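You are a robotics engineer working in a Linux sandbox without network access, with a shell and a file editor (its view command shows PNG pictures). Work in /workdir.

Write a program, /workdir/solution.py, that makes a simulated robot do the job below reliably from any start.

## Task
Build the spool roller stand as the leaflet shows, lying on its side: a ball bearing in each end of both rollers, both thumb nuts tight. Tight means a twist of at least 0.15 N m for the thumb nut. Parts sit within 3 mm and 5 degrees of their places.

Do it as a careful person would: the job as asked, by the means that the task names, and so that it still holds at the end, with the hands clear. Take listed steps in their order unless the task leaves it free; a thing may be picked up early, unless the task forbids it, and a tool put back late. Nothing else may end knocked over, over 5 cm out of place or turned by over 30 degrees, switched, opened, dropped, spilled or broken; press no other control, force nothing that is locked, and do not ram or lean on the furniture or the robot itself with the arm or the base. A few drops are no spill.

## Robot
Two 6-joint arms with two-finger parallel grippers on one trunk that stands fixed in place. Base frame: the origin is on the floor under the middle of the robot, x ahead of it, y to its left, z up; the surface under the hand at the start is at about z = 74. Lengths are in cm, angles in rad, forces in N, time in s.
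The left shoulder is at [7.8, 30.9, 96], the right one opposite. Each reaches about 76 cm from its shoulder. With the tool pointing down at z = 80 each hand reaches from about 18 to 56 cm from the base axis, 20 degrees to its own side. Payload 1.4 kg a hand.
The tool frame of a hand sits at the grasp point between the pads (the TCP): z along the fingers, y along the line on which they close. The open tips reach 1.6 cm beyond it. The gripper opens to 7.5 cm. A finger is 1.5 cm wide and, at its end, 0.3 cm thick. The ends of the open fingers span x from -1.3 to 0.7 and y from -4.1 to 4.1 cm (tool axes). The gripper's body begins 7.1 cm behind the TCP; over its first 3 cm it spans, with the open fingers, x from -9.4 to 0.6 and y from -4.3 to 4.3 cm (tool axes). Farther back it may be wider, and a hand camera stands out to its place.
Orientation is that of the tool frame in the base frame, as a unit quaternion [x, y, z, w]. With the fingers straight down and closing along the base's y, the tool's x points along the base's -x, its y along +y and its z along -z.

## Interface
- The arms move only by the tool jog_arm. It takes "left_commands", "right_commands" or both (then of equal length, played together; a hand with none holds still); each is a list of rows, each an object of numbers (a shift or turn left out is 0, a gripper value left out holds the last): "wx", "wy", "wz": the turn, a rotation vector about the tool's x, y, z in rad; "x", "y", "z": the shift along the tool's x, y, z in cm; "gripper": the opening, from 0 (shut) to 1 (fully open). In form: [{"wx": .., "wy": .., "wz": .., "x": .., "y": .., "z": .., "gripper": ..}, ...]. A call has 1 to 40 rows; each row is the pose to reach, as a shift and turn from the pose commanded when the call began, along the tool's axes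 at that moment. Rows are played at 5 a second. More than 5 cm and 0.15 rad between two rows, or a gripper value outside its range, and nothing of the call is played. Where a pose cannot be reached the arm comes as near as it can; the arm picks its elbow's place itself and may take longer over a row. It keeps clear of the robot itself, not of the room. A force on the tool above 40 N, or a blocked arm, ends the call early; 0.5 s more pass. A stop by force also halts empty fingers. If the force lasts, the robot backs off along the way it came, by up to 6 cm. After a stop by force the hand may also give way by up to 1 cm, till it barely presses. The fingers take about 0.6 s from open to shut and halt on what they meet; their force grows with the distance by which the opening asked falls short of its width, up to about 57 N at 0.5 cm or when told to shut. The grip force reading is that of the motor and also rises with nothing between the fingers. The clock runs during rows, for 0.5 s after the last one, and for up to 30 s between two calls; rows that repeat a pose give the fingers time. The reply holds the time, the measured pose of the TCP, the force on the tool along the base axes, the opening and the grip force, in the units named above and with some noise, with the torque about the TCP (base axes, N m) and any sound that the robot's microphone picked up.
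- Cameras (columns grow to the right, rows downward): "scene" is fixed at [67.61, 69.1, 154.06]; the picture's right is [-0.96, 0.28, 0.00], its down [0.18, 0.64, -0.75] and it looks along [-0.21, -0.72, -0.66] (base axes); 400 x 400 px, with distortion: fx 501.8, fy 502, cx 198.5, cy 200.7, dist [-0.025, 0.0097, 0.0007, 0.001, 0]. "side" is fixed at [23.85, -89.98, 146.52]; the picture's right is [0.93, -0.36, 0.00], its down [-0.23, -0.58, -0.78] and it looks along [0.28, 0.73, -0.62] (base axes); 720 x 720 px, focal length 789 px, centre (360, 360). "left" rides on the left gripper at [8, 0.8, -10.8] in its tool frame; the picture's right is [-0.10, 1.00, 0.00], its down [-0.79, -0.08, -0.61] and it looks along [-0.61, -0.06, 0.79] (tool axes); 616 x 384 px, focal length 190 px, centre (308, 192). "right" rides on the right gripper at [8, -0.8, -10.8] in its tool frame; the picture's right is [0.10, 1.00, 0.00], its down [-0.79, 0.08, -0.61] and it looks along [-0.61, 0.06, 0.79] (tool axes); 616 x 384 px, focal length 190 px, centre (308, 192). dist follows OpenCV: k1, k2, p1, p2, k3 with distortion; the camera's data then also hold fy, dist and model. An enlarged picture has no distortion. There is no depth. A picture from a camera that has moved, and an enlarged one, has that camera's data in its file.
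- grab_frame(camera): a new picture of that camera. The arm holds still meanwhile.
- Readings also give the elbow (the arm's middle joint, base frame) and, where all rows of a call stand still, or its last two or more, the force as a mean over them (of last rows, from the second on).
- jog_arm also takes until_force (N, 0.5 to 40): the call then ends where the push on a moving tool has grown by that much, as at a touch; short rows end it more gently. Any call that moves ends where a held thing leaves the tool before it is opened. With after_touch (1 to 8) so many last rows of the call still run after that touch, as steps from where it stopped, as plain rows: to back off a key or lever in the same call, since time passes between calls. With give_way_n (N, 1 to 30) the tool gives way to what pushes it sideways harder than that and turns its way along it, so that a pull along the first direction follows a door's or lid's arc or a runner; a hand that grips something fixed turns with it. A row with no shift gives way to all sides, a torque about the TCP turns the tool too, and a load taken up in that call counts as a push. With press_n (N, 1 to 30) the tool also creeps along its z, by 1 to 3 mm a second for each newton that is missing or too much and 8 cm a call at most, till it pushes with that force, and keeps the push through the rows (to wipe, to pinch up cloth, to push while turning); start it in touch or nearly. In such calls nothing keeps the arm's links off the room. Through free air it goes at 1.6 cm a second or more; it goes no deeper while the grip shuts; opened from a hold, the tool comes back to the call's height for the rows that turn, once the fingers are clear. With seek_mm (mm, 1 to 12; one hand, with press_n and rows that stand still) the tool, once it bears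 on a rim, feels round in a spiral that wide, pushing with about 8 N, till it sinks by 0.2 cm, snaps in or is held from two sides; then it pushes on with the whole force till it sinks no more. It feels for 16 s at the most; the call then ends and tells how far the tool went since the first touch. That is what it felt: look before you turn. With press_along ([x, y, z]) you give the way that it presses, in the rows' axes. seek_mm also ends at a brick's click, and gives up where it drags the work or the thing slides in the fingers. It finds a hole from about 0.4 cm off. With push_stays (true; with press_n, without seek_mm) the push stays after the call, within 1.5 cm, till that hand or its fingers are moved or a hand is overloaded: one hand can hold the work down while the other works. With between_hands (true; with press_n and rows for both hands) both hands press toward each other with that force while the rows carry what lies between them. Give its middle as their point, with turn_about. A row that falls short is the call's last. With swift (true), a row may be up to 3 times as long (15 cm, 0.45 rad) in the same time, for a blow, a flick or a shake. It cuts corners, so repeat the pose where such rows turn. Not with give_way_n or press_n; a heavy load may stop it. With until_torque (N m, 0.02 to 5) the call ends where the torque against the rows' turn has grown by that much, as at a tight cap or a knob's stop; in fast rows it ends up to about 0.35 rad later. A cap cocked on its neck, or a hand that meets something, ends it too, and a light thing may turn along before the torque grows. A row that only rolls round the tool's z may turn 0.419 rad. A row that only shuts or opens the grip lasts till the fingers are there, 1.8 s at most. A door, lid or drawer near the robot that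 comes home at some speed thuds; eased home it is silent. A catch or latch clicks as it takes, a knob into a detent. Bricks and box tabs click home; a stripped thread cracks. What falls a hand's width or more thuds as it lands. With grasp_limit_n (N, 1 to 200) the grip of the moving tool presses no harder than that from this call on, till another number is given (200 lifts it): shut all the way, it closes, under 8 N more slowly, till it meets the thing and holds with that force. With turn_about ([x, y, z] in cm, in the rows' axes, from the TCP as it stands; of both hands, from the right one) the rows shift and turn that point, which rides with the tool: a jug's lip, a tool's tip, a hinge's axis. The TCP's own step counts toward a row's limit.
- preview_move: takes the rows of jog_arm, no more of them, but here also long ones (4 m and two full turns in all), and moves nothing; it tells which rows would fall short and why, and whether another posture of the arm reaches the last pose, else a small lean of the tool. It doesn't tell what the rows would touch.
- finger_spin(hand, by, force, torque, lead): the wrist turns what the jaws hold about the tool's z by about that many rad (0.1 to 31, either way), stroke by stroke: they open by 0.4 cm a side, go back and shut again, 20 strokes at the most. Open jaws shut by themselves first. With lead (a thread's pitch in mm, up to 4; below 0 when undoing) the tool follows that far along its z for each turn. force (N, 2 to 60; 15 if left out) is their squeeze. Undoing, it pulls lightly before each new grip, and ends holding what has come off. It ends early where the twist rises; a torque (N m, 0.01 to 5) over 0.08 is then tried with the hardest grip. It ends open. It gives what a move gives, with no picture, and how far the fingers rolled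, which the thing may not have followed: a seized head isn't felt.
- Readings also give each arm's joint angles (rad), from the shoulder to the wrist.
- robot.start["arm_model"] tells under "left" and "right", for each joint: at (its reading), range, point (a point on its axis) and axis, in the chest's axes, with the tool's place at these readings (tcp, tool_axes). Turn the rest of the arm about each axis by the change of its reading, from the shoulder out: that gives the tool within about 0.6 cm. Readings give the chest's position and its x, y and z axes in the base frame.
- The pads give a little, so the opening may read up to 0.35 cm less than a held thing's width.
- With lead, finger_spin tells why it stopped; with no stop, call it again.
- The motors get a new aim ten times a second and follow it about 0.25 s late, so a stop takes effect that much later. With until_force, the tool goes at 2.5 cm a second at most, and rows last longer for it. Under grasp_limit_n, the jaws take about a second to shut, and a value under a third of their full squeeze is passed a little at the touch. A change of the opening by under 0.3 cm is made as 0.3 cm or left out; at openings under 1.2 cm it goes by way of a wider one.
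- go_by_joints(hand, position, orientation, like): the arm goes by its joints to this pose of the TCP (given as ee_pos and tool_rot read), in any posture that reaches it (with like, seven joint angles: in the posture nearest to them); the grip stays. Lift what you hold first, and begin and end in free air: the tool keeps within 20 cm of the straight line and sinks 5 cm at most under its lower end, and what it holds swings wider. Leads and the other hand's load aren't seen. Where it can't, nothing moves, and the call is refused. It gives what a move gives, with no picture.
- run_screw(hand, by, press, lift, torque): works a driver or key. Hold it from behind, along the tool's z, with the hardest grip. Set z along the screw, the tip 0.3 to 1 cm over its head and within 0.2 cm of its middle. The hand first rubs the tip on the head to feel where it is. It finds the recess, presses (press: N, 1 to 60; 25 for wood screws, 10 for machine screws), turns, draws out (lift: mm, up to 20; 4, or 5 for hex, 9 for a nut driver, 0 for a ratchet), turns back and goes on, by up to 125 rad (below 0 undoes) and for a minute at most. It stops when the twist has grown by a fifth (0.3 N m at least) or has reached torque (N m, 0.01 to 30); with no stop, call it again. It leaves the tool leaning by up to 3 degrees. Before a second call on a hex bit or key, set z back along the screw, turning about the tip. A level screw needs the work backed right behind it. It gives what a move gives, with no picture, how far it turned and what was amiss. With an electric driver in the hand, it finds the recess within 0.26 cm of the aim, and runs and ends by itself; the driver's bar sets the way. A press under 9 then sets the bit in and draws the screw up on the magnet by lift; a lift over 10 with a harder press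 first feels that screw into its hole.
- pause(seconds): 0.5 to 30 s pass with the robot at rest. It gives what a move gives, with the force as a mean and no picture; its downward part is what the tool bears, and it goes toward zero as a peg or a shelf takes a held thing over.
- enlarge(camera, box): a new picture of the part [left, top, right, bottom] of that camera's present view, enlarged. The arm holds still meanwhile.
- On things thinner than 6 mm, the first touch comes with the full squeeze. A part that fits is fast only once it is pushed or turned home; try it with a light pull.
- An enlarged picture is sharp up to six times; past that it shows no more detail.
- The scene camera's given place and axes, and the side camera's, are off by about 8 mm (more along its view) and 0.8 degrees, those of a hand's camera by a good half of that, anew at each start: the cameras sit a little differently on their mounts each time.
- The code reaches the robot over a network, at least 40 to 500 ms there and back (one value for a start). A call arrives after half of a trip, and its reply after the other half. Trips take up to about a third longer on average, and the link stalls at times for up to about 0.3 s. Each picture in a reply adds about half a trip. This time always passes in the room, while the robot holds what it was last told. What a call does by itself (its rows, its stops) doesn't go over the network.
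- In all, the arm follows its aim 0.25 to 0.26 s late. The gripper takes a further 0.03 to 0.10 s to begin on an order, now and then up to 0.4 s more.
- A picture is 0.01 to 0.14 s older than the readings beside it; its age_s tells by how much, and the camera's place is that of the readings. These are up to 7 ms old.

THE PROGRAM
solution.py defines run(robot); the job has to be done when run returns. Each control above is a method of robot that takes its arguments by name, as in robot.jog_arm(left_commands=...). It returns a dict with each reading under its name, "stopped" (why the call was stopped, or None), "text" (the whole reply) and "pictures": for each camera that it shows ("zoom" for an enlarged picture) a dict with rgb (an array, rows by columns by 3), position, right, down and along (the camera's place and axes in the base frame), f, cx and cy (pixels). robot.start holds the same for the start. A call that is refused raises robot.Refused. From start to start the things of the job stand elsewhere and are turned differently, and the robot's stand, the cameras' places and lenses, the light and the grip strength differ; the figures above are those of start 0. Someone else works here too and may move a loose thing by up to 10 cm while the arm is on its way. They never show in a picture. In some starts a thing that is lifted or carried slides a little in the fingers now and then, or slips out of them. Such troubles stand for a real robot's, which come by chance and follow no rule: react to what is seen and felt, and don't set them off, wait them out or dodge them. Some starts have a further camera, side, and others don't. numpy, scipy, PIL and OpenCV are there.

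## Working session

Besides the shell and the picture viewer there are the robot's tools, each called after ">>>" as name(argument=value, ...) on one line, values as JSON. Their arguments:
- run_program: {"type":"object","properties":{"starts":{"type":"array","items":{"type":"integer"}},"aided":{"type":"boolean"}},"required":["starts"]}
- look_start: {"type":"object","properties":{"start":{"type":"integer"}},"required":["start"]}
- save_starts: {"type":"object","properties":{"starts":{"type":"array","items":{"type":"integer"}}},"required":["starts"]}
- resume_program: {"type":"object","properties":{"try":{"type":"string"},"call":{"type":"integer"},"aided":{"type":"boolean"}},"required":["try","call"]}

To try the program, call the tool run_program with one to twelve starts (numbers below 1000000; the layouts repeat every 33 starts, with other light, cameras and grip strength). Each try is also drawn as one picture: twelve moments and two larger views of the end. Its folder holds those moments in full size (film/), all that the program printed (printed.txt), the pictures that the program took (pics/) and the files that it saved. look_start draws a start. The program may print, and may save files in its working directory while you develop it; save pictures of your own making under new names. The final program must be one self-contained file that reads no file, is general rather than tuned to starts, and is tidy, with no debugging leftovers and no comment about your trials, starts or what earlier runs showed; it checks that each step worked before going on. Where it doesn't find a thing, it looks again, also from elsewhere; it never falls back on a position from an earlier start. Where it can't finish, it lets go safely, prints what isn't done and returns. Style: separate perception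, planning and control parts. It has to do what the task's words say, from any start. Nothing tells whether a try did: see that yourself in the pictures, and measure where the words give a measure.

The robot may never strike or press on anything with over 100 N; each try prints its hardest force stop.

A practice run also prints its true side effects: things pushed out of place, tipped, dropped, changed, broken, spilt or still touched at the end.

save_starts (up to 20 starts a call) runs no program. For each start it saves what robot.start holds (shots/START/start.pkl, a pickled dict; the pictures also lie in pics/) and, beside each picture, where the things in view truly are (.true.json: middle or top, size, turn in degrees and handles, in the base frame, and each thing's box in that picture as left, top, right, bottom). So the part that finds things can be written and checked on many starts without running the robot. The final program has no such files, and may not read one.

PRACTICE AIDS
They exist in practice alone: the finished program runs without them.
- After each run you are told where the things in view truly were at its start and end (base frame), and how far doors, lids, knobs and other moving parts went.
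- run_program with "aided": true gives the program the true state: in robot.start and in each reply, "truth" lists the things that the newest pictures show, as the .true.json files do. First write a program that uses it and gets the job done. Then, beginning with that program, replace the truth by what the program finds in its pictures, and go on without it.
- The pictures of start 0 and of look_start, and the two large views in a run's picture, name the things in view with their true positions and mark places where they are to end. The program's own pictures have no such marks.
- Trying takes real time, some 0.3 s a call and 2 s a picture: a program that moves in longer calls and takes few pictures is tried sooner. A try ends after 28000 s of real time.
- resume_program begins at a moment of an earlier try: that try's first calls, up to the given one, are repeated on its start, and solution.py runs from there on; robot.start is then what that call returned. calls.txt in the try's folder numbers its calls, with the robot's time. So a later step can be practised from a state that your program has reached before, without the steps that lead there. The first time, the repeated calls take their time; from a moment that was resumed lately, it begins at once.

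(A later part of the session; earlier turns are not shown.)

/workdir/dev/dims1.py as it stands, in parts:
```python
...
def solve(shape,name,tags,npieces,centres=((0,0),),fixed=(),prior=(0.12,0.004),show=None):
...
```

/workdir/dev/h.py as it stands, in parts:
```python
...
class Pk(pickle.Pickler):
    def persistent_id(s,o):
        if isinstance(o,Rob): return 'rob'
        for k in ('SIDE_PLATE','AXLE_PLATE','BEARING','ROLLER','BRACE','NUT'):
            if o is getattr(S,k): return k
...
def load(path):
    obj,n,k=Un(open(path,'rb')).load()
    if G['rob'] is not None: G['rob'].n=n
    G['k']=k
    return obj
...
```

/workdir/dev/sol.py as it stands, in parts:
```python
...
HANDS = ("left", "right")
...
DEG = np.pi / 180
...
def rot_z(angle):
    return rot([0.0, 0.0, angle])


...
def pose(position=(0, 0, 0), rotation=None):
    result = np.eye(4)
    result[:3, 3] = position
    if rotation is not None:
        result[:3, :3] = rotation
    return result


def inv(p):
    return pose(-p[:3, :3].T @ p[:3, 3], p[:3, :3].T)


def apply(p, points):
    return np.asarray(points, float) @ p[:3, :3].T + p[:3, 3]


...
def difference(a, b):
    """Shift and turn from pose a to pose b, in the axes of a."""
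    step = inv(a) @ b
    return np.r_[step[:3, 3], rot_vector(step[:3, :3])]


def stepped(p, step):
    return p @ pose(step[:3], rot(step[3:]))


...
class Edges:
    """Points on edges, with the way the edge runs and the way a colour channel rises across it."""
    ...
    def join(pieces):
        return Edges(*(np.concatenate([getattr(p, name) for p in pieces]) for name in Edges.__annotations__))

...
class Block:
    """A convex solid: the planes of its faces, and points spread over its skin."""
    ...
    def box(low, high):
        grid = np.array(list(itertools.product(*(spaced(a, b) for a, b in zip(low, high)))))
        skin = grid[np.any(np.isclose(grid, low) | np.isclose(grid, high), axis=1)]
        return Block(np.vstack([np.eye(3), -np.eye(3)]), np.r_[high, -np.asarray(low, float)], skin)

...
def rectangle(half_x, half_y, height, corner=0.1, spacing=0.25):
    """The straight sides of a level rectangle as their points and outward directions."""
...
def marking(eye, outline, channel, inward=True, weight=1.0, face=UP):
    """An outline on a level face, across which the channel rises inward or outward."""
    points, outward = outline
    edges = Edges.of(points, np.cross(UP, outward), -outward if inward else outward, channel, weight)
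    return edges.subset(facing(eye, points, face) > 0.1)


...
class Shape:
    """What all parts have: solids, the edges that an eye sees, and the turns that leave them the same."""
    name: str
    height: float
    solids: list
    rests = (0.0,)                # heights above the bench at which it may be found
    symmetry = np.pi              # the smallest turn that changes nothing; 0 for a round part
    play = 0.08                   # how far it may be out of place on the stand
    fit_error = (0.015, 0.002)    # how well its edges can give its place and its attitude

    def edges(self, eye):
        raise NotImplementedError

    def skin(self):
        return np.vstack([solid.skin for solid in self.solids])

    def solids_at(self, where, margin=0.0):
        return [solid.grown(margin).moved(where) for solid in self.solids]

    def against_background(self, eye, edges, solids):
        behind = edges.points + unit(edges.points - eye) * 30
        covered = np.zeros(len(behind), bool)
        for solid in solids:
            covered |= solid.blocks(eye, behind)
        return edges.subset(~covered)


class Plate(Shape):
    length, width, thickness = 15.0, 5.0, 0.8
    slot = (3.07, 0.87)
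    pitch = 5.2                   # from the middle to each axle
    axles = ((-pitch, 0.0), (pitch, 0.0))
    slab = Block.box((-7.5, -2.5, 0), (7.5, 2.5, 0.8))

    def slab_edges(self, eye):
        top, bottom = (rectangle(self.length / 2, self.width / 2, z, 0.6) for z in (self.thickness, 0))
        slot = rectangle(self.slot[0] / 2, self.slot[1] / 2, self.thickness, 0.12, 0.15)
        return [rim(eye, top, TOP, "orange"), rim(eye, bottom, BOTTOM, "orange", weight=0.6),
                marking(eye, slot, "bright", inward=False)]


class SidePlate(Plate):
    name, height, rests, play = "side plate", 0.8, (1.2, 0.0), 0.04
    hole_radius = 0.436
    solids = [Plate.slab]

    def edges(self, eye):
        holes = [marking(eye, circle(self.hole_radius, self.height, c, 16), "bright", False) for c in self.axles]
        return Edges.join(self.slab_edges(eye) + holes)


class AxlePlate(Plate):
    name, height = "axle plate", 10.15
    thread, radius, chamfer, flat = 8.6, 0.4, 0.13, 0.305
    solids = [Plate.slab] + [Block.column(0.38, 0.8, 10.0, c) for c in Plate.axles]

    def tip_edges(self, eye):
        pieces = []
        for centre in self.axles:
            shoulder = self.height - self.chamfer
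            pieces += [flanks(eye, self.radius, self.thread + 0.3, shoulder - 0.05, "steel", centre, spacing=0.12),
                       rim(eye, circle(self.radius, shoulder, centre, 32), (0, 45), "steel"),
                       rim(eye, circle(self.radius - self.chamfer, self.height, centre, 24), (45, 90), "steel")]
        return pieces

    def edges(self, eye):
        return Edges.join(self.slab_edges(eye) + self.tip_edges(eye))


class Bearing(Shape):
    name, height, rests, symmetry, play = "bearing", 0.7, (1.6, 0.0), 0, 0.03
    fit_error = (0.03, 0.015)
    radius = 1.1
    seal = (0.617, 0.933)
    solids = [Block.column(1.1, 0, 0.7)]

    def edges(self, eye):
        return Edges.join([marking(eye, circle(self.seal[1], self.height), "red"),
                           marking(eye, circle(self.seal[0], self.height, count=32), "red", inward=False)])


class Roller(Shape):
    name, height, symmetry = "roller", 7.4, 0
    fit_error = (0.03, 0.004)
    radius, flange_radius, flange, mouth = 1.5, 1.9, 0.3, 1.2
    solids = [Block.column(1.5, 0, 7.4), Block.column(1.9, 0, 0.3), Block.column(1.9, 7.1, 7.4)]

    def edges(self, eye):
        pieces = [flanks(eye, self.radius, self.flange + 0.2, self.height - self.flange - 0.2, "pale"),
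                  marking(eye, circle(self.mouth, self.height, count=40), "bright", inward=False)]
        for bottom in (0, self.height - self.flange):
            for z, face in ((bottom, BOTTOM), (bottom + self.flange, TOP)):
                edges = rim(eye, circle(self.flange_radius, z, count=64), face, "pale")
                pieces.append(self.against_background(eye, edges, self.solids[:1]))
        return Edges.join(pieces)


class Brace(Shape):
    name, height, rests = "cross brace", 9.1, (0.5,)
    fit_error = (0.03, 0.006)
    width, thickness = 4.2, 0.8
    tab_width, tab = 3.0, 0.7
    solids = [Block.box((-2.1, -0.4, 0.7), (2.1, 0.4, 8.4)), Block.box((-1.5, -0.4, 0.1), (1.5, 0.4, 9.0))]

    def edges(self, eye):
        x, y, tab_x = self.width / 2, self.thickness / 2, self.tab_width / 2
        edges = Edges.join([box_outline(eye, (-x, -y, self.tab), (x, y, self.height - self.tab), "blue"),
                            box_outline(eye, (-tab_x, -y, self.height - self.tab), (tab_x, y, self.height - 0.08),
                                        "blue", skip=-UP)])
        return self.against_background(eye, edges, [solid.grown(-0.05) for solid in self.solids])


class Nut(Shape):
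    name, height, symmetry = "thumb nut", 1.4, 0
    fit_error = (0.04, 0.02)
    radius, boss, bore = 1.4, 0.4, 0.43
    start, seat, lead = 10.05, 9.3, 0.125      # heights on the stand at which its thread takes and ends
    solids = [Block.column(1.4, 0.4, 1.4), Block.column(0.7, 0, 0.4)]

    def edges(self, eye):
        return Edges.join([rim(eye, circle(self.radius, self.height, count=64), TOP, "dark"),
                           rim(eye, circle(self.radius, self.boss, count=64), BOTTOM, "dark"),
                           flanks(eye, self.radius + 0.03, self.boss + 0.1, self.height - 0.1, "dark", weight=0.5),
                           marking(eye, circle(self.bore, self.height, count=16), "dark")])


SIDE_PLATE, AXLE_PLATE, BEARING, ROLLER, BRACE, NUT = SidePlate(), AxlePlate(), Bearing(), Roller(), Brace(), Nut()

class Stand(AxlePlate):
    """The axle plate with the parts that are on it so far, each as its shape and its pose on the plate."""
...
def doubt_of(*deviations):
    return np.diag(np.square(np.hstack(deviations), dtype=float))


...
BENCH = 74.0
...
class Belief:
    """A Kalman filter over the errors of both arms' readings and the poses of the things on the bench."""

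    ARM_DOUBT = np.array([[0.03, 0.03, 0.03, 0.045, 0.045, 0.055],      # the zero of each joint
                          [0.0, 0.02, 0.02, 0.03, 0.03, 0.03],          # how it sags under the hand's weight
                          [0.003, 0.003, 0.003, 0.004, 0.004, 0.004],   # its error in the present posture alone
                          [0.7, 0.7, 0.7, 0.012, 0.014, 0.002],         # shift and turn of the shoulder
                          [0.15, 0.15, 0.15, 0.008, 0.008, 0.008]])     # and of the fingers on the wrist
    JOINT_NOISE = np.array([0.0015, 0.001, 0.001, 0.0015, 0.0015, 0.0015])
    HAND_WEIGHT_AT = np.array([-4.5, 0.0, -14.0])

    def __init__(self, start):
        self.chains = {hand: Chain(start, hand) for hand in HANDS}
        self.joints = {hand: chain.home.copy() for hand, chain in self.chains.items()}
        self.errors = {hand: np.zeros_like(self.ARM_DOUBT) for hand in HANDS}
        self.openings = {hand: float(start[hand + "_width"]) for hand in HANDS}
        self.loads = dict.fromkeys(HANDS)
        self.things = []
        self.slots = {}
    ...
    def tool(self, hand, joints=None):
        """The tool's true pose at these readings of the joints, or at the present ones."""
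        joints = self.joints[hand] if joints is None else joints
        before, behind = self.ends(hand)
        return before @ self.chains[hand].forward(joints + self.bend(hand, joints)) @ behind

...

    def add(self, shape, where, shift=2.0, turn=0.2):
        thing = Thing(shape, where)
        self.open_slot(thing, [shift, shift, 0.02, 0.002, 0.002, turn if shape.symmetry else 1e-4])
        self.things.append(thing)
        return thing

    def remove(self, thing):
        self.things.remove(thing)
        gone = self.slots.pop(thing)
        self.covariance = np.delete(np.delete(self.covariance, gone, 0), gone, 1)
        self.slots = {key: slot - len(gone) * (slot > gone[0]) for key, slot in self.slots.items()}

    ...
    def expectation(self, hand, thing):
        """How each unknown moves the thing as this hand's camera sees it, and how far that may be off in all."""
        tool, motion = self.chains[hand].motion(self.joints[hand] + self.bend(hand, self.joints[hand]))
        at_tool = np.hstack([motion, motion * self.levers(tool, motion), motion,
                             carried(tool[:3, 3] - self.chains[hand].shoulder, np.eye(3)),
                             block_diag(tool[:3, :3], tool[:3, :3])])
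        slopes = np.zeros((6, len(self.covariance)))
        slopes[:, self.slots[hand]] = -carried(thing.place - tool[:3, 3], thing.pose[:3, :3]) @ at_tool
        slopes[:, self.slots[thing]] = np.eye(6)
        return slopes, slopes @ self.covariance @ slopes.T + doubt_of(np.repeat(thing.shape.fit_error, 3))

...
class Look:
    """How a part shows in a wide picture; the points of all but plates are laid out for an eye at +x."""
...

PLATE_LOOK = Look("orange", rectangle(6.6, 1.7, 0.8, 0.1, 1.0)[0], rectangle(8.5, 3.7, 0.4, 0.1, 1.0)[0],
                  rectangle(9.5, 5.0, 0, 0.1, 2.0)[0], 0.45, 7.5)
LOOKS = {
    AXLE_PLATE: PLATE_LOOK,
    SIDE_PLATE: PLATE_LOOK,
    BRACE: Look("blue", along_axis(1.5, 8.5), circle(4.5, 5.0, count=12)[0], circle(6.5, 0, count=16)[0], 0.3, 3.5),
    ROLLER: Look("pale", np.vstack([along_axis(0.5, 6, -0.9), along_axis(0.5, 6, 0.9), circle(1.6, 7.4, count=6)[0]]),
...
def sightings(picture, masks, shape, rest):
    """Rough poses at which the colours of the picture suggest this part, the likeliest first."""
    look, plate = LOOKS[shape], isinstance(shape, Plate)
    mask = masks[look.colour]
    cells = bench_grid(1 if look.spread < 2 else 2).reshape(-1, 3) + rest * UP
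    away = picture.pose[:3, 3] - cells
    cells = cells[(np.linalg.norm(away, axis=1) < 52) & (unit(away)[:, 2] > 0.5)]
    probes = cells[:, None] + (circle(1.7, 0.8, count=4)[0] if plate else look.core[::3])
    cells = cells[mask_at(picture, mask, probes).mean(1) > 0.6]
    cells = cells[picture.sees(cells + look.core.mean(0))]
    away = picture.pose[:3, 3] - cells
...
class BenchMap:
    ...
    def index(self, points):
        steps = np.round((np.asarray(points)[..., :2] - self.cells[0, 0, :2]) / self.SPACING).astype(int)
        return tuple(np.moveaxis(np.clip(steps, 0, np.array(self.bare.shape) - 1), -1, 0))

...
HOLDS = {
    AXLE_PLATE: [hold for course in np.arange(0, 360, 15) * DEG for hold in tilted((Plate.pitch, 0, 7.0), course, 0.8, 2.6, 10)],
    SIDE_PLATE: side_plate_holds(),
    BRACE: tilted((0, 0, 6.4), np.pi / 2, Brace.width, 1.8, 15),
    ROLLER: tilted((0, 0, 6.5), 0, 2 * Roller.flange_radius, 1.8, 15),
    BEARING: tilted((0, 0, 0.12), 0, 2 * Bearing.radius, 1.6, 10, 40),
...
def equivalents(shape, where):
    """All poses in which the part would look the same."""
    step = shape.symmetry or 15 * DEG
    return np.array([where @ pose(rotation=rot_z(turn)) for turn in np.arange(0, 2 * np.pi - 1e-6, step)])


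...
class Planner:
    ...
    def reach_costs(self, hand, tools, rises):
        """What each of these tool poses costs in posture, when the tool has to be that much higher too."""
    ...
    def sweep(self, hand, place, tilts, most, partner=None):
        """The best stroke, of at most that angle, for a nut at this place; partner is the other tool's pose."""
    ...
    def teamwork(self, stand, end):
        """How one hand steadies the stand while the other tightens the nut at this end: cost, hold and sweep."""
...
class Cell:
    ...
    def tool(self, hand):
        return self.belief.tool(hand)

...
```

```bash
cd /workdir; for s in 0 1 2 3 4 5 6 7 19 21 22 28; do echo "== $s"; grep -v "^   fit" runs/025_start$s/log.txt | grep -E "err|^\{" | awk '{printf "%s; ", $0}' | sed -E 's/\[ *[0-9. -]+ 7[0-9]\.[0-9 ]*\]//g; s/ +/ /g'; echo; done; grep "plate" runs/025_start0/log.txt runs/025_start6/log.txt | cut -c 1-150
```

```text
== 0
{'side plate': 3}; side plate 71 3 err [12.89 26.94] -13.7; bearing -135 5 err [ 1.87 -1.62] 0.0; bearing -155 7 err [ 1.85 -1.63] 0.0; bearing 176 7 err [ 1.8 -1.68] 0.0; bearing 149 7 err [ 1.77 -1.78] 0.0; roller 146 4 err [ 1.97 -1.82] 0.0; thumb nut 85 4 err [ 1.55 -1.95] 0.0; roller 162 4 err [ 1.89 -1.72] 0.0; cross brace 70 3 err [ 1.57 -2.19] -0.1; thumb nut 126 2 err [ 1.53 -2.26] 0.0; 
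== 1
{}; axle plate 13 4 err [0.63 0.13] 0.4; roller -161 7 err [0.48 0.3 ] 0.0; thumb nut 134 7 err [0.72 0.19] 0.0; bearing -88 4 err [0.41 0.06] 0.0; bearing -111 6 err [0.46 0.11] 0.0; bearing 172 6 err [0.52 0.07] 0.0; bearing -82 3 err [0.34 0.09] 0.0; roller 147 6 err [0.42 0.32] 0.0; side plate 93 7 err [0.81 0.1 ] 0.9; thumb nut 104 4 err [ 0.74 -0.11] 0.0; cross brace 82 2 err [ 1.15 -0.29] 1.7; 
== 2
{}; axle plate -0 5 err [ 0.4 -0.52] -0.0; roller 168 3 err [ 0.31 -0.63] 0.0; thumb nut 147 5 err [ 0.34 -0.65] 0.0; bearing -92 4 err [ 0.29 -0.48] 0.0; bearing -107 6 err [ 0.36 -0.53] 0.0; bearing -155 6 err [ 0.33 -0.58] 0.0; bearing 151 6 err [ 0.31 -0.6 ] 0.0; roller 166 4 err [ 0.36 -0.43] 0.0; side plate 107 2 err [ 0.57 -0.68] 0.2; thumb nut 99 3 err [ 0.28 -0.76] 0.0; cross brace -120 2 err [ 0.72 -0.87] -0.6; 
== 3
{}; axle plate 80 4 err [-0.32 -0.57] -1.0; thumb nut 144 5 err [-0.58 -0.83] 0.0; bearing -133 5 err [ 0.1 -0.45] 0.0; bearing -144 6 err [ 0.08 -0.55] 0.0; bearing -156 8 err [-0.04 -0.62] 0.0; roller -89 2 err [ 0.44 -0.25] 0.0; bearing -160 5 err [ 0.22 -0.4 ] 0.0; side plate 70 6 err [-0.64 -0.66] -0.8; cross brace 92 5 err [-0.86 -0.5 ] -1.0; thumb nut 91 6 err [-0.25 -0.31] 0.0; roller -147 3 err [ 0.06 -0.26] 0.0; 
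== 4
{}; roller -145 4 err [-0.58 -0.15] 0.0; roller 120 6 err [-1.05 0.02] 0.0; bearing 25 5 err [-0.92 0.09] 0.0; bearing -90 5 err [-0.86 0.12] 0.0; bearing -101 4 err [-0.7 0.05] 0.0; axle plate 90 5 err [-1.21 -0.21] -1.4; thumb nut 104 3 err [-1.57 0.01] 0.0; bearing -153 3 err [-0.63 0.07] 0.0; cross brace 121 2 err [-1.72 -0.12] -2.1; side plate 69 2 err [-1.63 -0.51] -1.4; thumb nut 139 1 err [-1.79 -0.28] 0.0; 
== 5
{}; roller 159 5 err [-0.78 0.04] 0.0; bearing 149 6 err [-0.8 0.21] 0.0; bearing -174 7 err [-0.7 0.2] 0.0; bearing -150 7 err [-0.7 0.18] 0.0; bearing -137 6 err [-0.6 0.17] 0.0; roller -117 4 err [-0.35 0.24] 0.0; thumb nut 89 6 err [-0.88 0.14] 0.0; axle plate 127 3 err [-1.1 0.1] -0.4; cross brace 95 3 err [-1.08 -0.06] 0.4; side plate 87 1 err [-1. -0.09] -0.7; thumb nut 138 1 err [-1.13 -0.03] 0.0; 
== 6
{'side plate': 2}; thumb nut 127 1 err [-0.51 -0.68] 0.0; roller 146 1 err [-0.6 -0.37] 0.0; roller 168 3 err [-0.61 -0.21] 0.0; thumb nut 72 4 err [-0.77 -0.38] 0.0; side plate 172 3 err [-0.33 27.07] 66.0; bearing 15 3 err [-0.73 -0.16] 0.0; bearing -122 1 err [-0.7 -0.27] 0.0; bearing -139 2 err [-0.64 -0.24] 0.0; bearing -165 2 err [-0.67 -0.24] 0.0; cross brace 122 2 err [-0.77 -1.05] -0.1; 
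== 7
{}; axle plate 83 5 err [-0.23 0.49] 0.6; roller -84 2 err [-0.63 0.39] 0.0; roller 169 7 err [-0.26 0.51] 0.0; bearing -42 4 err [-0.34 0.35] 0.0; bearing -80 3 err [-0.49 0.32] 0.0; side plate 110 7 err [-0.05 0.46] 0.6; bearing -141 2 err [-0.48 0.31] 0.0; bearing -166 2 err [-0.36 0.32] 0.0; cross brace 71 2 err [0.23 0.09] 1.5; thumb nut 65 2 err [0.12 0.05] 0.0; thumb nut 92 2 err [0.09 0.24] 0.0; 
== 19
{}; bearing -161 7 err [-0.25 -0.05] 0.0; bearing 167 7 err [-0.22 -0.08] 0.0; bearing 146 6 err [-0.19 -0.03] 0.0; roller 179 4 err [-0.29 0.06] 0.0; bearing 104 5 err [-0.29 -0.02] 0.0; roller 170 3 err [-0.14 0.08] 0.0; thumb nut 96 6 err [-0.04 -0.2 ] 0.0; thumb nut 112 4 err [-0.02 -0.27] 0.0; side plate 81 3 err [ 0.02 -0.23] 0.9; cross brace 83 3 err [ 0.11 -0.42] 0.7; axle plate 41 1 err [-0.04 -0.01] 0.6; 
== 21
{}; side plate 93 4 err [-0.14 2.33] 1.7; roller -177 7 err [-0.83 1.7 ] 0.0; thumb nut 148 4 err [-0.36 1.77] 0.0; axle plate 149 3 err [-0.92 2.22] 1.7; roller -79 1 err [-2.07 1.49] 0.0; bearing -107 3 err [-1.94 1.83] 0.0; bearing -122 4 err [ 0.83 -2.55] 0.0; bearing -140 5 err [ 0.9 -2.44] 0.0; bearing -159 4 err [-1.53 2.05] 0.0; cross brace 95 6 err [-0.27 1.47] 1.2; thumb nut 139 3 err [0.21 1.68] 0.0; 
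== 22
{}; axle plate 138 3 err [-0.86 -0.93] -0.8; roller 159 6 err [-0.79 -0.78] 0.0; bearing -122 5 err [-0.71 -0.75] 0.0; bearing -137 6 err [-0.7 -0.7] 0.0; bearing -158 7 err [-0.7 -0.76] 0.0; roller 155 2 err [-0.63 -0.97] 0.0; thumb nut 93 7 err [-0.95 -0.81] 0.0; thumb nut 93 7 err [-1. -0.89] 0.0; bearing -145 3 err [-0.6 -0.66] 0.0; cross brace 116 2 err [-1.1 -1.09] -0.2; side plate 73 2 err [-1. -1.16] -0.3; 
== 28
{'bearing': -1, 'bearing': 0, 'roller': 0, 'bearing': -1, 'side plate': 3}; roller -180 1 err [-1.06 -0.14] 0.0; bearing -103 3 err [-0.82 -0.09] 0.0; thumb nut 140 1 err [-0.94 -0.3 ] 0.0; side plate 15 5 err [-14.61 1.38] -75.3; cross brace 93 3 err [-1.66 -0.02] -0.2; thumb nut -169 1 err [-1.76 -0.07] 0.0; 
runs/025_start0/log.txt:   fit   1 [5] side plate 199/216 at [67.11 -1.26 77.58] d [1.21 3.15 2.38] [-2.62  2.87 -5.62] sd [3.36 3.02 3.66]
runs/025_start0/log.txt:   fit   2 [6] side plate 186/216 at [67.21 -1.29 77.49] d [1.2  3.04 2.29] [-4.01  3.6  -6.13] sd [3.36 3.02 3.66]
runs/025_start0/log.txt:   fit  48 [32] axle plate 183/241 at [ 53.55 -30.43  73.46] d [ 0.17 -0.53 -0.54] [0.17 4.24 3.25] sd [2.71 2.78 2.19]
runs/025_start0/log.txt:   fit  49 [33] axle plate 178/239 at [ 52.82 -29.74  74.49] d [0.72 0.31 0.49] [3.2  1.37 5.65] sd [2.71 2.78 2.19]
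runs/025_start0/log.txt:   fit  50 [33] side plate 204/216 at [64.82 -0.41 71.71] d [ 0.25  1.63 -3.42] [3.41 1.17 0.48] sd [2.73 3.08 3.34]
runs/025_start0/log.txt:   fit  51 [33] side plate 216/216 at [ 54.48 -30.52  76.75] d [1.48 1.02 1.55] [ 0.74  1.57 -5.4 ] sd [1.07 1.28 0.49]
runs/025_start0/log.txt:   fit  52 [34] side plate 210/216 at [ 54.42 -30.44  76.86] d [1.56 1.08 1.66] [-0.07  1.72 -5.53] sd [1.07 1.28 0.49]
runs/025_start0/log.txt:   fit  62 [38] side plate 216/216 at [ 53.53 -31.38  75.37] d [-0.18  1.5   0.17] [0.56 0.14 0.61] sd [0.41 0.5  0.39]
runs/025_start0/log.txt:   fit  67 [41] side plate 216/216 at [ 55.23 -31.4   75.45] d [-0.02 -0.05  0.23] [-0.01  0.17 -0.1 ] sd [0.36 0.37 0.28]
runs/025_start0/log.txt:   fit  77 [43] side plate 192/204 at [67.39 -1.94 75.48] d [ 0.72 -0.84  0.37] [-0.16 -0.55  0.13] sd [0.37 0.34 0.42]
runs/025_start0/log.txt:{'side plate[ 55. -31.  75.]': 3}
runs/025_start0/log.txt:side plate   [66.59 -2.26 75.1 ] 71 3 err [12.89 26.94] -13.7
runs/025_start6/log.txt:   fit   1 [5] axle plate 195/241 at [55.65  4.25 73.75] d [ 0.47 -0.67 -0.25] [-1.37  0.33  0.62] sd [2.99 2.76 2.72]
runs/025_start6/log.txt:   fit   2 [6] axle plate 205/240 at [55.62  4.26 73.78] d [ 0.5  -0.69 -0.22] [-1.32  0.33  0.6 ] sd [2.99 2.76 2.72]
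runs/025_start6/log.txt:   fit   3 [6] side plate 193/216 at [55.52  4.3  73.98] d [-1.45 -0.56 -1.22] [-1.46 -0.58  0.45] sd [2.92 2.66 2.61]
runs/025_start6/log.txt:   fit   4 [7] side plate 183/216 at [55.61  4.28 73.82] d [-1.53 -0.55 -1.38] [-1.3   0.19  0.57] sd [2.92 2.66 2.61]
runs/025_start6/log.txt:   fit  17 [17] axle plate 180/211 at [55.73  3.3  74.01] d [-0.35  0.65  0.01] [0.61 0.12 0.44] sd [1.15 1.25 0.4 ]
runs/025_start6/log.txt:   fit  18 [18] axle plate 173/213 at [55.66  3.37 74.11] d [-0.27  0.59  0.11] [ 0.7  -0.02  0.49] sd [1.15 1.25 0.4 ]
runs/025_start6/log.txt:   fit  19 [18] axle plate 166/166 at [ 54.48 -24.34  75.44] d [-0.78  0.31  1.44] [-0.32  1.35 -5.88] sd [1.16 1.38 0.54]
runs/025_start6/log.txt:   fit  20 [19] axle plate 163/165 at [ 54.38 -24.03  75.56] d [-0.46  0.29  1.56] [-0.42  1.14 -5.72] sd [1.16 1.38 0.54]
runs/025_start6/log.txt:   fit  21 [19] side plate 192/206 at [55.56  3.44 74.35] d [-1.23  0.86 -0.85] [-0.09 -1.04  0.25] sd [1.15 1.24 0.39]
runs/025_start6/log.txt:   fit  22 [20] side plate 160/206 at [55.59  3.43 74.22] d [-1.26  0.86 -0.98] [-0.   -0.53  0.35] sd [1.15 1.24 0.39]
runs/025_start6/log.txt:   fit  23 [20] side plate 205/216 at [ 54.91 -24.72  75.84] d [-1.85 -0.6   0.64] [0.36 1.32 4.34] sd [1.12 1.25 0.17]
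runs/025_start6/log.txt:   fit  24 [21] side plate 181/216 at [ 54.67 -24.16  76.19] d [-1.26 -0.46  0.99] [0.51 1.9  4.62] sd [1.12 1.25 0.17]
runs/025_start6/log.txt:   fit  44 [33] side plate 189/216 at [57.13  5.17 75.44] d [-1.76 -0.83  0.26] [-2.02  0.9  -2.27] sd [3.12 2.43 2.9 ]
runs/025_start6/log.txt:   fit  45 [33] side plate 169/169 at [ 55.03 -22.91  75.63] d [ 0.54 -0.23  0.43] [ 0.46  0.53 -4.24] sd [1.05 1.16 0.42]
runs/025_start6/log.txt:   fit  46 [34] side plate 171/171 at [ 54.92 -22.83  75.78] d [ 0.66 -0.15  0.58] [ 0.12  0.55 -4.16] sd [1.05 1.16 0.42]
runs/025_start6/log.txt:   fit  59 [40] side plate 173/185 at [55.59  4.46 75.3 ] d [-0.38 -0.06  0.13] [0.05 0.72 0.06] sd [0.47 0.43 0.39]
runs/025_start6/log.txt:   fit  60 [40] side plate 215/216 at [ 54.84 -22.76  75.47] d [0.01 0.07 0.27] [ 0.03  0.35 -0.23] sd [0.13 0.16 0.17]
runs/025_start6/log.txt:{'side plate[ 55. -23.  75.]': 2}
runs/025_start6/log.txt:side plate   [54.97  4.27 75.15] 172 3 err [-0.33 27.07] 66.0
```

```bash
cd /workdir && cut -c 1-150 runs/025_start28/log.txt | head -70; tail -4 runs/025_start28/log.txt
```

```text
   fit   1 [5] roller     154/172 at [45.37 11.02 74.21] d [-0.87 -0.02  0.21] [0.74 1.17 0.31] sd [2.9  2.42 1.98]
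   fit   2 [6] roller     150/172 at [45.3  11.02 74.35] d [-0.8  -0.01  0.35] [0.82 1.06 0.36] sd [2.9  2.42 1.98]
   fit   3 [6] roller      44/170 at [39.67 18.44 74.01] d [-0.1  -0.54  0.01] [-0.16  0.03  0.14] sd [1.26 1.23 0.07]
   fit   4 [6] roller      19/ 55 at [30.79  7.81 73.98] d [-2.37  0.42 -0.02] [-0.13 -0.18  0.19] sd [1.27 1.34 0.08]
   fit   5 [6] bearing     50/ 68 at [39.34 35.35 75.61] d [0.07 0.36 0.01] [-0.12  0.14 -0.41] sd [1.31 1.58 0.13]
   fit   6 [7] bearing     61/ 61 at [39.45 35.53 75.56] d [-0.13  0.44 -0.04] [ 0.06 -0.32 -0.62] sd [1.31 1.58 0.13]
   fit   7 [7] bearing     61/ 80 at [40.35 25.14 75.62] d [-0.17  0.03  0.02] [-0.03  0.35  0.02] sd [1.17 1.15 0.08]
   fit   8 [8] bearing     80/ 80 at [40.39 25.18 75.6 ] d [-0.23  0.05  0.  ] [-0.04 -0.16 -0.04] sd [1.17 1.15 0.08]
   fit   9 [8] bearing     73/ 80 at [40.93 19.96 75.61] d [-0.11 -0.19  0.01] [-0.    0.23  0.01] sd [1.13 1.12 0.06]
   fit  10 [9] bearing     80/ 80 at [40.98 19.97 75.61] d [-0.15 -0.16  0.01] [-0.01  0.03  0.01] sd [1.13 1.12 0.06]
   fit  11 [11] roller     152/173 at [49.79 38.78 73.85] d [-0.39 -0.09 -0.15] [-0.57  0.4  -0.  ] sd [1.21 1.23 0.39]
   fit  12 [12] roller     144/172 at [49.75 38.74 73.97] d [-0.33 -0.08 -0.03] [-0.54  0.51 -0.07] sd [1.21 1.23 0.39]
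   fit  13 [12] roller      32/120 at [39.97 35.09 74.  ] d [ 2.95 -1.8   0.  ] [ 0.01  0.   -1.47] sd [1.2  1.1  0.07]
   fit  14 [12] roller       9/ 82 at [30.77 38.88 74.01] d [-0.07 -2.37  0.01] [-0.02  0.03  1.07] sd [1.2  1.14 0.09]
   fit  15 [12] bearing     63/ 80 at [39.42 35.41 75.59] d [-0.07  0.4  -0.01] [-0.05  0.03  0.9 ] sd [0.32 0.9  0.07]
   fit  16 [14] side plate 202/216 at [ 49.5  -15.22  74.33] d [ 0.2  -1.78 -0.87] [0.99 0.12 4.6 ] sd [1.37 1.13 0.41]
   fit  17 [15] side plate 190/216 at [ 49.53 -15.36  74.22] d [ 0.2  -1.92 -0.98] [0.37 0.03 4.95] sd [1.37 1.13 0.41]
   fit  18 [15] roller     153/184 at [44.35 10.85 73.96] d [-0.15  0.29 -0.04] [ 0.33  0.18 -0.11] sd [0.4  0.33 0.22]
   fit  19 [15] roller     151/180 at [49.44 38.57 74.01] d [-0.1  -0.17  0.01] [-0.02  0.05  0.1 ] sd [0.18 0.16 0.16]
   fit  20 [15] roller      12/177 at [31.73  8.86 73.98] d [ 1.85  0.3  -0.02] [-0.05 -0.03  0.  ] sd [1.07 1.13 0.11]
   fit  21 [15] roller      15/157 at [31.5  -1.52 74.03] d [-1.97 -0.45  0.03] [0.02 0.01 0.07] sd [1.08 1.18 0.12]
   fit  22 [15] thumb nut   86/ 86 at [55.27 13.98 73.98] d [-0.22 -0.16 -0.02] [-0.03 -0.42  0.05] sd [1.08 1.16 0.09]
   fit  23 [16] thumb nut   83/ 86 at [55.22 14.05 74.07] d [-0.14 -0.17  0.07] [-0.   -0.16  0.05] sd [1.08 1.16 0.09]
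   fit  24 [16] bearing     79/ 80 at [40.25 25.17 75.6 ] d [-0.01 -0.07  0.  ] [ 0.04 -0.05  0.05] sd [0.07 0.07 0.07]
   fit  25 [16] bearing     71/ 80 at [40.82 19.98 75.6 ] d [-0.01 -0.04  0.  ] [ 0.22 -0.2  -0.03] sd [0.06 0.06 0.07]
   fit  26 [18] side plate 205/215 at [ 49.28 -15.14  74.17] d [ 0.08 -1.18 -1.03] [1.2 0.4 4.3] sd [1.28 1.11 0.38]
   fit  27 [19] side plate 184/216 at [ 49.31 -15.3   73.98] d [ 0.08 -1.33 -1.22] [0.83 0.38 4.8 ] sd [1.28 1.11 0.38]
   fit  28 [19] roller     127/158 at [44.13 11.03 73.97] d [ 0.02  0.04 -0.04] [-0.07 -0.1  -0.06] sd [0.34 0.32 0.24]
   fit  29 [19] roller      38/ 88 at [39.88 18.95 74.02] d [-0.27 -0.38  0.02] [0.07 0.17 0.04] sd [1.07 1.06 0.12]
   fit  30 [19] roller      43/170 at [31.1  7.6 74. ] d [2.52 1.86 0.  ] [ 0.14  0.02 -0.35] sd [1.07 1.12 0.13]
   fit  31 [19] thumb nut   82/ 86 at [55.24 13.95 74.  ] d [-0.05  0.01 -0.  ] [-0.05 -0.16 -0.09] sd [0.1  0.09 0.15]
   fit  32 [21] side plate 158/164 at [ 49.09 -14.78  74.25] d [ 1.43 -1.04 -0.95] [0.86 0.59 5.  ] sd [1.3  1.1  0.42]
   fit  33 [22] side plate 150/165 at [ 49.29 -15.1   73.98] d [ 1.57 -1.39 -1.22] [0.82 0.89 4.41] sd [1.3  1.1  0.42]
   fit  34 [22] roller     176/186 at [44.73 10.73 74.32] d [-0.9   0.42  0.32] [-0.02  0.53 -0.66] sd [0.21 0.22 0.12]
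   fit  35 [22] roller      48/180 at [36.73 19.2  73.97] d [-0.18  0.32 -0.03] [0.06 0.02 0.  ] sd [1.06 1.06 0.11]
   fit  36 [22] thumb nut   86/ 86 at [55.12 13.94 74.02] d [-0.04 -0.02  0.02] [ 0.32 -0.39 -0.03] sd [0.11 0.09 0.11]
   fit  37 [22] bearing     64/ 80 at [38.65 35.52 75.65] d [ 0.06 -0.42  0.05] [0.29 0.03 0.47] sd [0.09 0.12 0.13]
   fit  38 [22] bearing     68/ 80 at [40.61 20.01 75.6 ] d [ 0.01 -0.04 -0.  ] [0.25 0.21 0.01] sd [0.06 0.06 0.08]
   fit  39 [22] bearing     66/ 80 at [39.43 30.38 75.61] d [-0.22 -0.    0.01] [ 0.04  0.31 -0.02] sd [1.06 1.06 0.09]
   fit  40 [23] bearing     80/ 80 at [39.47 30.39 75.62] d [-0.26  0.01  0.02] [ 0.41 -0.16 -0.02] sd [1.06 1.06 0.09]
   fit  41 [28] side plate 178/191 at [ 51.83 -13.74  75.24] d [3.6  0.29 0.06] [ 0.76 -4.12 -2.71] sd [2.68 2.25 2.09]
   fit  42 [28] cross brac 151/152 at [ 54.46 -33.    74.26] d [-2.05  0.86 -0.24] [ -0.45  -1.31 -46.15] sd [1.09 1.2  0.43]
   fit  43 [29] cross brac 149/152 at [ 54.23 -32.69  74.51] d [-1.67  0.79  0.01] [ -0.68  -2.   -46.24] sd [1.09 1.2  0.43]
   fit  44 [31] cross brac 155/155 at [ 55.14 -32.93  74.99] d [-0.37 -0.62  0.48] [-1.15  0.57  0.  ] sd [0.52 0.62 0.44]
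   fit  45 [31] roller       7/180 at [ 29.48 -43.12  74.05] d [-2.93 -0.13  0.05] [0.06 0.08 0.12] sd [1.04 1.13 0.16]
   fit  46 [31] thumb nut   86/ 86 at [ 66.5  -27.86  73.98] d [-0.27 -0.09 -0.02] [ 0.06 -0.22 -0.01] sd [1.06 1.05 0.15]
   fit  47 [32] thumb nut   79/ 86 at [ 66.2  -27.93  74.34] d [ 0.04 -0.08  0.34] [0.07 0.5  0.22] sd [1.06 1.05 0.15]
   fit  48 [32] thumb nut   42/ 86 at [ 82.47 -42.28  74.09] d [-1.14 -0.49  0.09] [-0.    0.59  0.19] sd [1.07 1.06 0.16]
   fit  49 [34] axle plate 199/236 at [ 61.88 -15.56  75.11] d [-0.56  0.62  1.11] [-1.31 -2.17  0.97] sd [1.12 1.13 0.34]
   fit  50 [35] axle plate 174/235 at [ 61.7  -15.56  75.26] d [-0.56  0.8   1.26] [-1.53 -1.79  0.65] sd [1.12 1.13 0.34]
   fit  51 [35] side plate 205/216 at [ 48.61 -14.58  74.66] d [ 0.12  0.13 -0.51] [-0.41  0.05  0.63] sd [0.38 0.37 0.23]
   fit  52 [35] side plate 192/214 at [ 62.13 -15.44  75.37] d [ 0.06 -0.13  0.17] [-0.56 -0.28 -1.39] sd [1.05 1.04 0.1 ]
   fit  53 [36] side plate 172/215 at [ 61.85 -15.95  75.6 ] d [-0.45  0.15  0.4 ] [-1.45  0.24 -1.95] sd [1.05 1.04 0.1 ]
   fit  54 [36] cross brac 151/155 at [ 54.5  -32.42  74.51] d [0.11 0.02 0.  ] [ 0.19 -0.63 -0.12] sd [0.26 0.23 0.14]
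   fit  55 [36] roller      66/192 at [43.4  11.21 74.21] d [0.52 0.05 0.18] [-0.1  -0.11  0.67] sd [0.19 0.1  0.16]
   fit  56 [37] roller      16/192 at [43.71 11.24 74.11] d [0.21 0.02 0.09] [-0.07 -0.04  0.27] sd [0.19 0.1  0.16]
   fit  57 [37] roller      68/194 at [49.01 38.57 74.64] d [ 0.16 -0.1   0.65] [-0.5   0.2   0.18] sd [0.33 0.21 0.26]
   fit  58 [38] roller      44/194 at [48.87 38.5  74.35] d [ 0.32 -0.12  0.36] [-0.68 -0.43  0.28] sd [0.33 0.21 0.26]
   fit  59 [38] roller       8/188 at [30.82 -5.25 74.01] d [-0.44  1.02  0.01] [-0.01  0.01 -0.08] sd [1.01 1.02 0.14]
   fit  60 [38] roller      77/192 at [73.43 -3.65 74.05] d [-3.46  0.19  0.05] [-0.14  0.1  -0.06] sd [1.01 1.03 0.08]
   fit  61 [38] roller      62/192 at [ 82.25 -43.74  74.14] d [-3.61 -1.05  0.14] [0.15 0.11 0.09] sd [1.01 1.04 0.14]
   fit  62 [38] thumb nut   47/ 86 at [55.19 14.07 74.01] d [-0.12 -0.07  0.  ] [ 0.23  0.05 -0.17] sd [0.19 0.13 0.16]
   fit  63 [39] thumb nut   17/ 86 at [54.86 14.11 73.88] d [ 0.16  0.1  -0.13] [0.28 0.41 0.22] sd [0.19 0.13 0.16]
   fit  64 [39] thumb nut   40/ 86 at [ 76.15 -44.78  73.95] d [ 0.18 -0.16 -0.05] [-0.21 -0.42  0.02] sd [1.01 1.04 0.14]
   fit  65 [39] bearing     40/ 80 at [39.38 35.78 75.76] d [-0.2   0.42  0.17] [-0.06  0.24 -0.33] sd [0.19 0.33 0.26]
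   fit  66 [40] bearing     55/ 80 at [39.24 35.72 75.58] d [-0.11  0.3  -0.01] [-0.57  2.2  -0.23] sd [0.19 0.33 0.26]
   fit  67 [40] bearing     14/ 80 at [40.04 25.37 75.61] d [-0.01 -0.01  0.01] [-0.02 -0.18 -0.  ] sd [0.1  0.06 0.06]
   fit  68 [41] bearing      9/ 80 at [40.02 25.4  75.66] d [-0.03 -0.04  0.06] [ 0.3  -0.35 -0.  ] sd [0.1  0.06 0.06]
   fit  69 [41] bearing      0/ 80 at [40.57 20.19 75.6 ] d [0. 0. 0.] [0. 0. 0.] sd [0.08 0.08 0.06]
   fit  70 [42] bearing      0/ 80 at [40.57 20.19 75.6 ] d [0. 0. 0.] [0. 0. 0.] sd [0.08 0.08 0.06]
left [[20.0, -30.0, 24.0, 2.0, 11.0, 5.0], [0.0, 25.0, 10.0, -1.0, 1.0, -0.0], [-0.0, -0.0, 0.0, 0.0, -1.0, -1.0]] [[-0.01, 0.56, 0.32], [0.12, 0.09, 0.0]] [[-3.0, -4.0, -0.0], [6.0, 3.0, -1.0]]
right [[18.0, -0.0, 1.0, 84.0, 53.0, -34.0], [0.0, -9.0, 4.0, 19.0, -1.0, -0.0], [-1.0, 1.0, -3.0, -2.0, -0.0, -4.0]] [[0.27, 0.36, 0.38], [0.04, -0.1, -0.05]] [[17.0, 14.0, 0.0], [-11.0, 5.0, 1.0]]
== checkpoint survey call 57 t=114.8 cpu=23
[0, 1, 1, 1, 2, 1]
```

```bash
cd /workdir && python3 - <<'E'
def sub(path,a,b,n=1):
    s=open(path).read(); assert s.count(a)>=1,(path,a); open(path,'w').write(s.replace(a,b) if n==0 else s.replace(a,b,n))
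p='src/b_shapes.py'
sub(p,'''    fit_error = (0.015, 0.002)    # how well its edges can give its place and its attitude
''','''    fit_error = (0.015, 0.002)    # how well its edges can give its place and its attitude
    depth_error = 0.002           # and its distance from the eye, as a share of it
''')
sub(p,'''class Plate(Shape):
    length, width, thickness = 15.0, 5.0, 0.8
''','''class Plate(Shape):
    """What the two plates have in common."""
    name, height, rests = "plate", 0.8, (0.6,)
    length, width, thickness = 15.0, 5.0, 0.8
''')
sub(p,'''    slab = Block.box((-7.5, -2.5, 0), (7.5, 2.5, 0.8))
''','''    solids = [Block.box((-7.5, -2.5, 0), (7.5, 2.5, 0.8))]
''')
sub(p,'''                marking(eye, slot, "bright", inward=False)]

''','''                marking(eye, slot, "bright", inward=False)]

    def edges(self, eye):
        return Edges.join(self.slab_edges(eye))

''')
sub(p,'''    name, height, rests, play = "side plate", 0.8, (1.2, 0.0), 0.04
    hole_radius = 0.436
    solids = [Plate.slab]
''','''    name, rests, play = "side plate", (1.2, 0.0), 0.04
    hole_radius = 0.436
''')
sub(p,'''name, height = "axle plate", 10.15''','''name, height, rests = "axle plate", 10.15, (0.0,)''')
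sub(p,"[Plate.slab] + [Block","Plate.solids + [Block")
sub(p,"    fit_error = (0.03, 0.015)\n","    fit_error, depth_error = (0.03, 0.015), 0.012\n")
sub(p,"    fit_error = (0.03, 0.004)\n","    fit_error, depth_error = (0.03, 0.004), 0.005\n")
sub(p,"    fit_error = (0.03, 0.006)\n","    fit_error, depth_error = (0.03, 0.006), 0.005\n")
sub(p,"    fit_error = (0.04, 0.02)\n","    fit_error, depth_error = (0.04, 0.02), 0.01\n")
sub(p,"SIDE_PLATE, AXLE_PLATE, BEARING, ROLLER, BRACE, NUT = SidePlate(), AxlePlate(), Bearing(), Roller(), Brace(), Nut()",
"PLATE, SIDE_PLATE, AXLE_PLATE = Plate(), SidePlate(), AxlePlate()\nBEARING, ROLLER, BRACE, NUT = Bearing(), Roller(), Brace(), Nut()")
p='src/d_belief.py'
sub(p,'''    HAND_WEIGHT_AT = np.array([-4.5, 0.0, -14.0])
''','''    HAND_WEIGHT_AT, CAMERA_AT = np.array([-4.5, 0.0, -14.0]), np.array([8.0, 0.0, -10.8])
''')
sub(p,'''shift=2.0, turn=0.2):''','''shift=2.0, turn=0.2, rise=0.02):''')
sub(p,'''[shift, shift, 0.02, 0.002''','''[shift, shift, rise, 0.002''')
s=open(p).read()
s=s[:s.index("        return slopes, slopes @ self.covariance")]+'''        depth = apply(inv(thing.pose) @ tool, self.CAMERA_AT) * thing.shape.depth_error
        noise = doubt_of(np.repeat(thing.shape.fit_error, 3)) + block_diag(np.outer(depth, depth), np.zeros((3, 3)))
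        return slopes, slopes @ self.covariance @ slopes.T + noise

    def correct(self, hand, thing, fit):
        """Takes in a fit that began from the expectation; refuses one that is too unlikely."""
        slopes, doubt = self.expectation(hand, thing)
        step = difference(thing.pose, fit.pose)
        if step @ np.linalg.solve(doubt, step) > 45:
            return False
        self.update(slopes, doubt, step, fit.spread)
        return True

    def rest_at(self, thing, height):
        """The thing is now known to rest this high above the bench."""
        slopes = np.eye(len(self.covariance))[self.slots[thing][2:3]]
        noise = doubt_of(0.02)
        self.update(slopes, slopes @ self.covariance @ slopes.T + noise, np.array([BENCH + height - thing.place[2]]), 0)

    def update(self, slopes, doubt, step, spread):
        gain = np.linalg.solve(doubt, slopes @ self.covariance).T
        change = gain @ step
        self.covariance -= gain @ (doubt - spread) @ gain.T
        self.covariance = (self.covariance + self.covariance.T) / 2
        for each in HANDS:
            self.errors[each] += change[self.slots[each]].reshape(self.ARM_DOUBT.shape)
        for each in self.things:
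            each.pose = stepped(each.pose, change[self.slots[each]])
'''
open(p,'w').write(s)
p='src/e_eye.py'
sub(p,'''PLATE_LOOK = Look("orange", rectangle(6.6, 1.7, 0.8, 0.1, 1.0)[0], rectangle(8.5, 3.7, 0.4, 0.1, 1.0)[0],
                  rectangle(9.5, 5.0, 0, 0.1, 2.0)[0], 0.45, 7.5)
LOOKS = {
    AXLE_PLATE: PLATE_LOOK,
    SIDE_PLATE: PLATE_LOOK,
''','''LOOKS = {
    PLATE: Look("orange", rectangle(6.6, 1.7, 0.8, 0.1, 1.0)[0], rectangle(8.5, 3.7, 0.4, 0.1, 1.0)[0],
                rectangle(9.5, 5.0, 0, 0.1, 2.0)[0], 0.45, 7.5),
''')
sub(p,"look, plate = LOOKS[shape], isinstance(shape, Plate)","look, plate = LOOKS[shape], shape is PLATE")
sub('dev/h.py',"('SIDE_PLATE','AXLE","('PLATE','SIDE_PLATE','AXLE")
E
cat > dev/t12.py <<'E'
from lay import *
import h as H, time
from sol import *
# cost landscape of the work spot, with nothing else on the bench
cell,scout=H.load('runs/025_start1/ck_survey.pkl'); b=cell.belief; pl=cell.planner
for h in HANDS: b.errors[h][:]=0
for t in list(b.things): b.remove(t)
cell.bench.bare[:]=True; E=(np.zeros((0,3)),)*2
def place(hand,shape,stand,x,z,top):
    goal=stand@pose((x,0,z)); grips=np.array([h.tool for h in HOLDS[shape] if abs(h.tool[2,1])<1e-6])[:,None]
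    c=pl.reach_costs(hand,equivalents(shape,goal)@grips,(0,top-z+2.5)).min(1)+[h.cost for h in HOLDS[shape] if abs(h.tool[2,1])<1e-6]
    return c.min()
for x,y,a in [(34,0,90),(38,0,90),(42,0,90),(46,0,90),(50,0,90),(38,-8,90),(38,8,90),(44,-8,90),(44,8,90),(38,-15,90),(38,15,90),(40,0,60),(40,0,120),(40,0,45),(40,0,135),(40,0,20),(40,-8,60),(40,-8,120),(40,8,60),(40,8,120)]:
    T=pose((x,y,74),rot_z(a*DEG)); st=b.add(Stand([(SIDE_PLATE,pose((0,0,8.5)))]),T); t0=time.time()
    o=[max(place('left',s,T,e*5.2,z,10.15) for e in(-1,1)) for s,z in((BEARING,1.65),(ROLLER,1))]+[place('right',BRACE,T,0,0,0.8),place('right',SIDE_PLATE,T,0,8.4,10.15)]
    n=[min(pl.sweep(h,apply(T,(e*5.2,0,9.3)),np.arange(0,41,10)*DEG,160*DEG)[0] for h in HANDS) for e in(-1,1)]
    far=pl.sweep('right',apply(T,(5.2,0,9.3)),np.arange(0,41,10)*DEG,160*DEG)[0]
    print(x,y,a,'bear/roll/brace/plate',np.array(o),'nuts',np.array(n),'far nut %.1f'%far,'team',np.array([pl.teamwork(T,e)[0] for e in(-1,1)]),'%.0fs'%(time.time()-t0)); b.remove(st)
E
python3 dev/build.py; python3 dev/t12.py
```

```text
34 0 90 bear/roll/brace/plate [0.   0.   0.1  0.08] nuts [0.09 0.09] far nut 0.1 team [0.62 0.62] 3s
38 0 90 bear/roll/brace/plate [0.   0.05 0.08 0.09] nuts [0.09 0.09] far nut 0.1 team [0.68 0.68] 3s
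42 0 90 bear/roll/brace/plate [0.12 0.21 0.07 0.11] nuts [0.09 0.09] far nut 0.3 team [0.66 0.66] 3s
46 0 90 bear/roll/brace/plate [0.44 0.47 0.06 0.34] nuts [0.13 0.13] far nut 0.7 team [0.64 0.64] 2s
50 0 90 bear/roll/brace/plate [0.83 0.83 0.26 1.05] nuts [0.37 0.38] far nut 1.0 team [0.7 0.7] 2s
38 -8 90 bear/roll/brace/plate [0.47 0.47 0.05 0.13] nuts [0.09 0.09] far nut 0.1 team [0.62 0.79] 3s
38 8 90 bear/roll/brace/plate [0.   0.   0.11 0.28] nuts [0.09 0.09] far nut 0.7 team [0.78 0.62] 2s
44 -8 90 bear/roll/brace/plate [0.95 0.98 0.04 0.15] nuts [0.09 0.13] far nut 0.1 team [0.62 0.79] 2s
44 8 90 bear/roll/brace/plate [0.   0.   0.33 0.92] nuts [0.13 0.09] far nut 1.2 team [0.79 0.62] 2s
38 -15 90 bear/roll/brace/plate [1.33 1.33 0.03 0.18] nuts [0.09 0.09] far nut 0.1 team [0.6  0.94] 2s
38 15 90 bear/roll/brace/plate [0.   0.   0.94 0.88] nuts [0.09 0.09] far nut 1.4 team [0.93 0.6 ] 2s
40 0 60 bear/roll/brace/plate [0.   0.   0.23 0.01] nuts [0.09 0.13] far nut 0.3 team [1.05 0.51] 2s
40 0 120 bear/roll/brace/plate [0.11 0.21 0.01 0.27] nuts [0.13 0.09] far nut 0.1 team [0.51 1.04] 2s
40 0 45 bear/roll/brace/plate [0.   0.   0.34 0.  ] nuts [0.09 0.13] far nut 0.4 team [ inf 0.59] 2s
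40 0 135 bear/roll/brace/plate [0.17 0.21 0.   0.33] nuts [0.13 0.09] far nut 0.1 team [0.59  inf] 2s
40 0 20 bear/roll/brace/plate [0.05 0.05 0.21 0.02] nuts [0.09 0.15] far nut 0.3 team [ inf 0.63] 2s
40 -8 60 bear/roll/brace/plate [0.33 0.43 0.18 0.03] nuts [0.09 0.13] far nut 0.1 team [0.92 0.91] 3s
40 -8 120 bear/roll/brace/plate [0.83 0.83 0.   0.33] nuts [0.09 0.09] far nut 0.1 team [0.54 2.7 ] 3s
40 8 60 bear/roll/brace/plate [0.   0.   0.7  0.21] nuts [0.09 0.09] far nut 1.0 team [2.7  0.54] 3s
40 8 120 bear/roll/brace/plate [0.   0.   0.01 0.97] nuts [0.13 0.09] far nut 0.6 team [0.91 0.92] 2s
```

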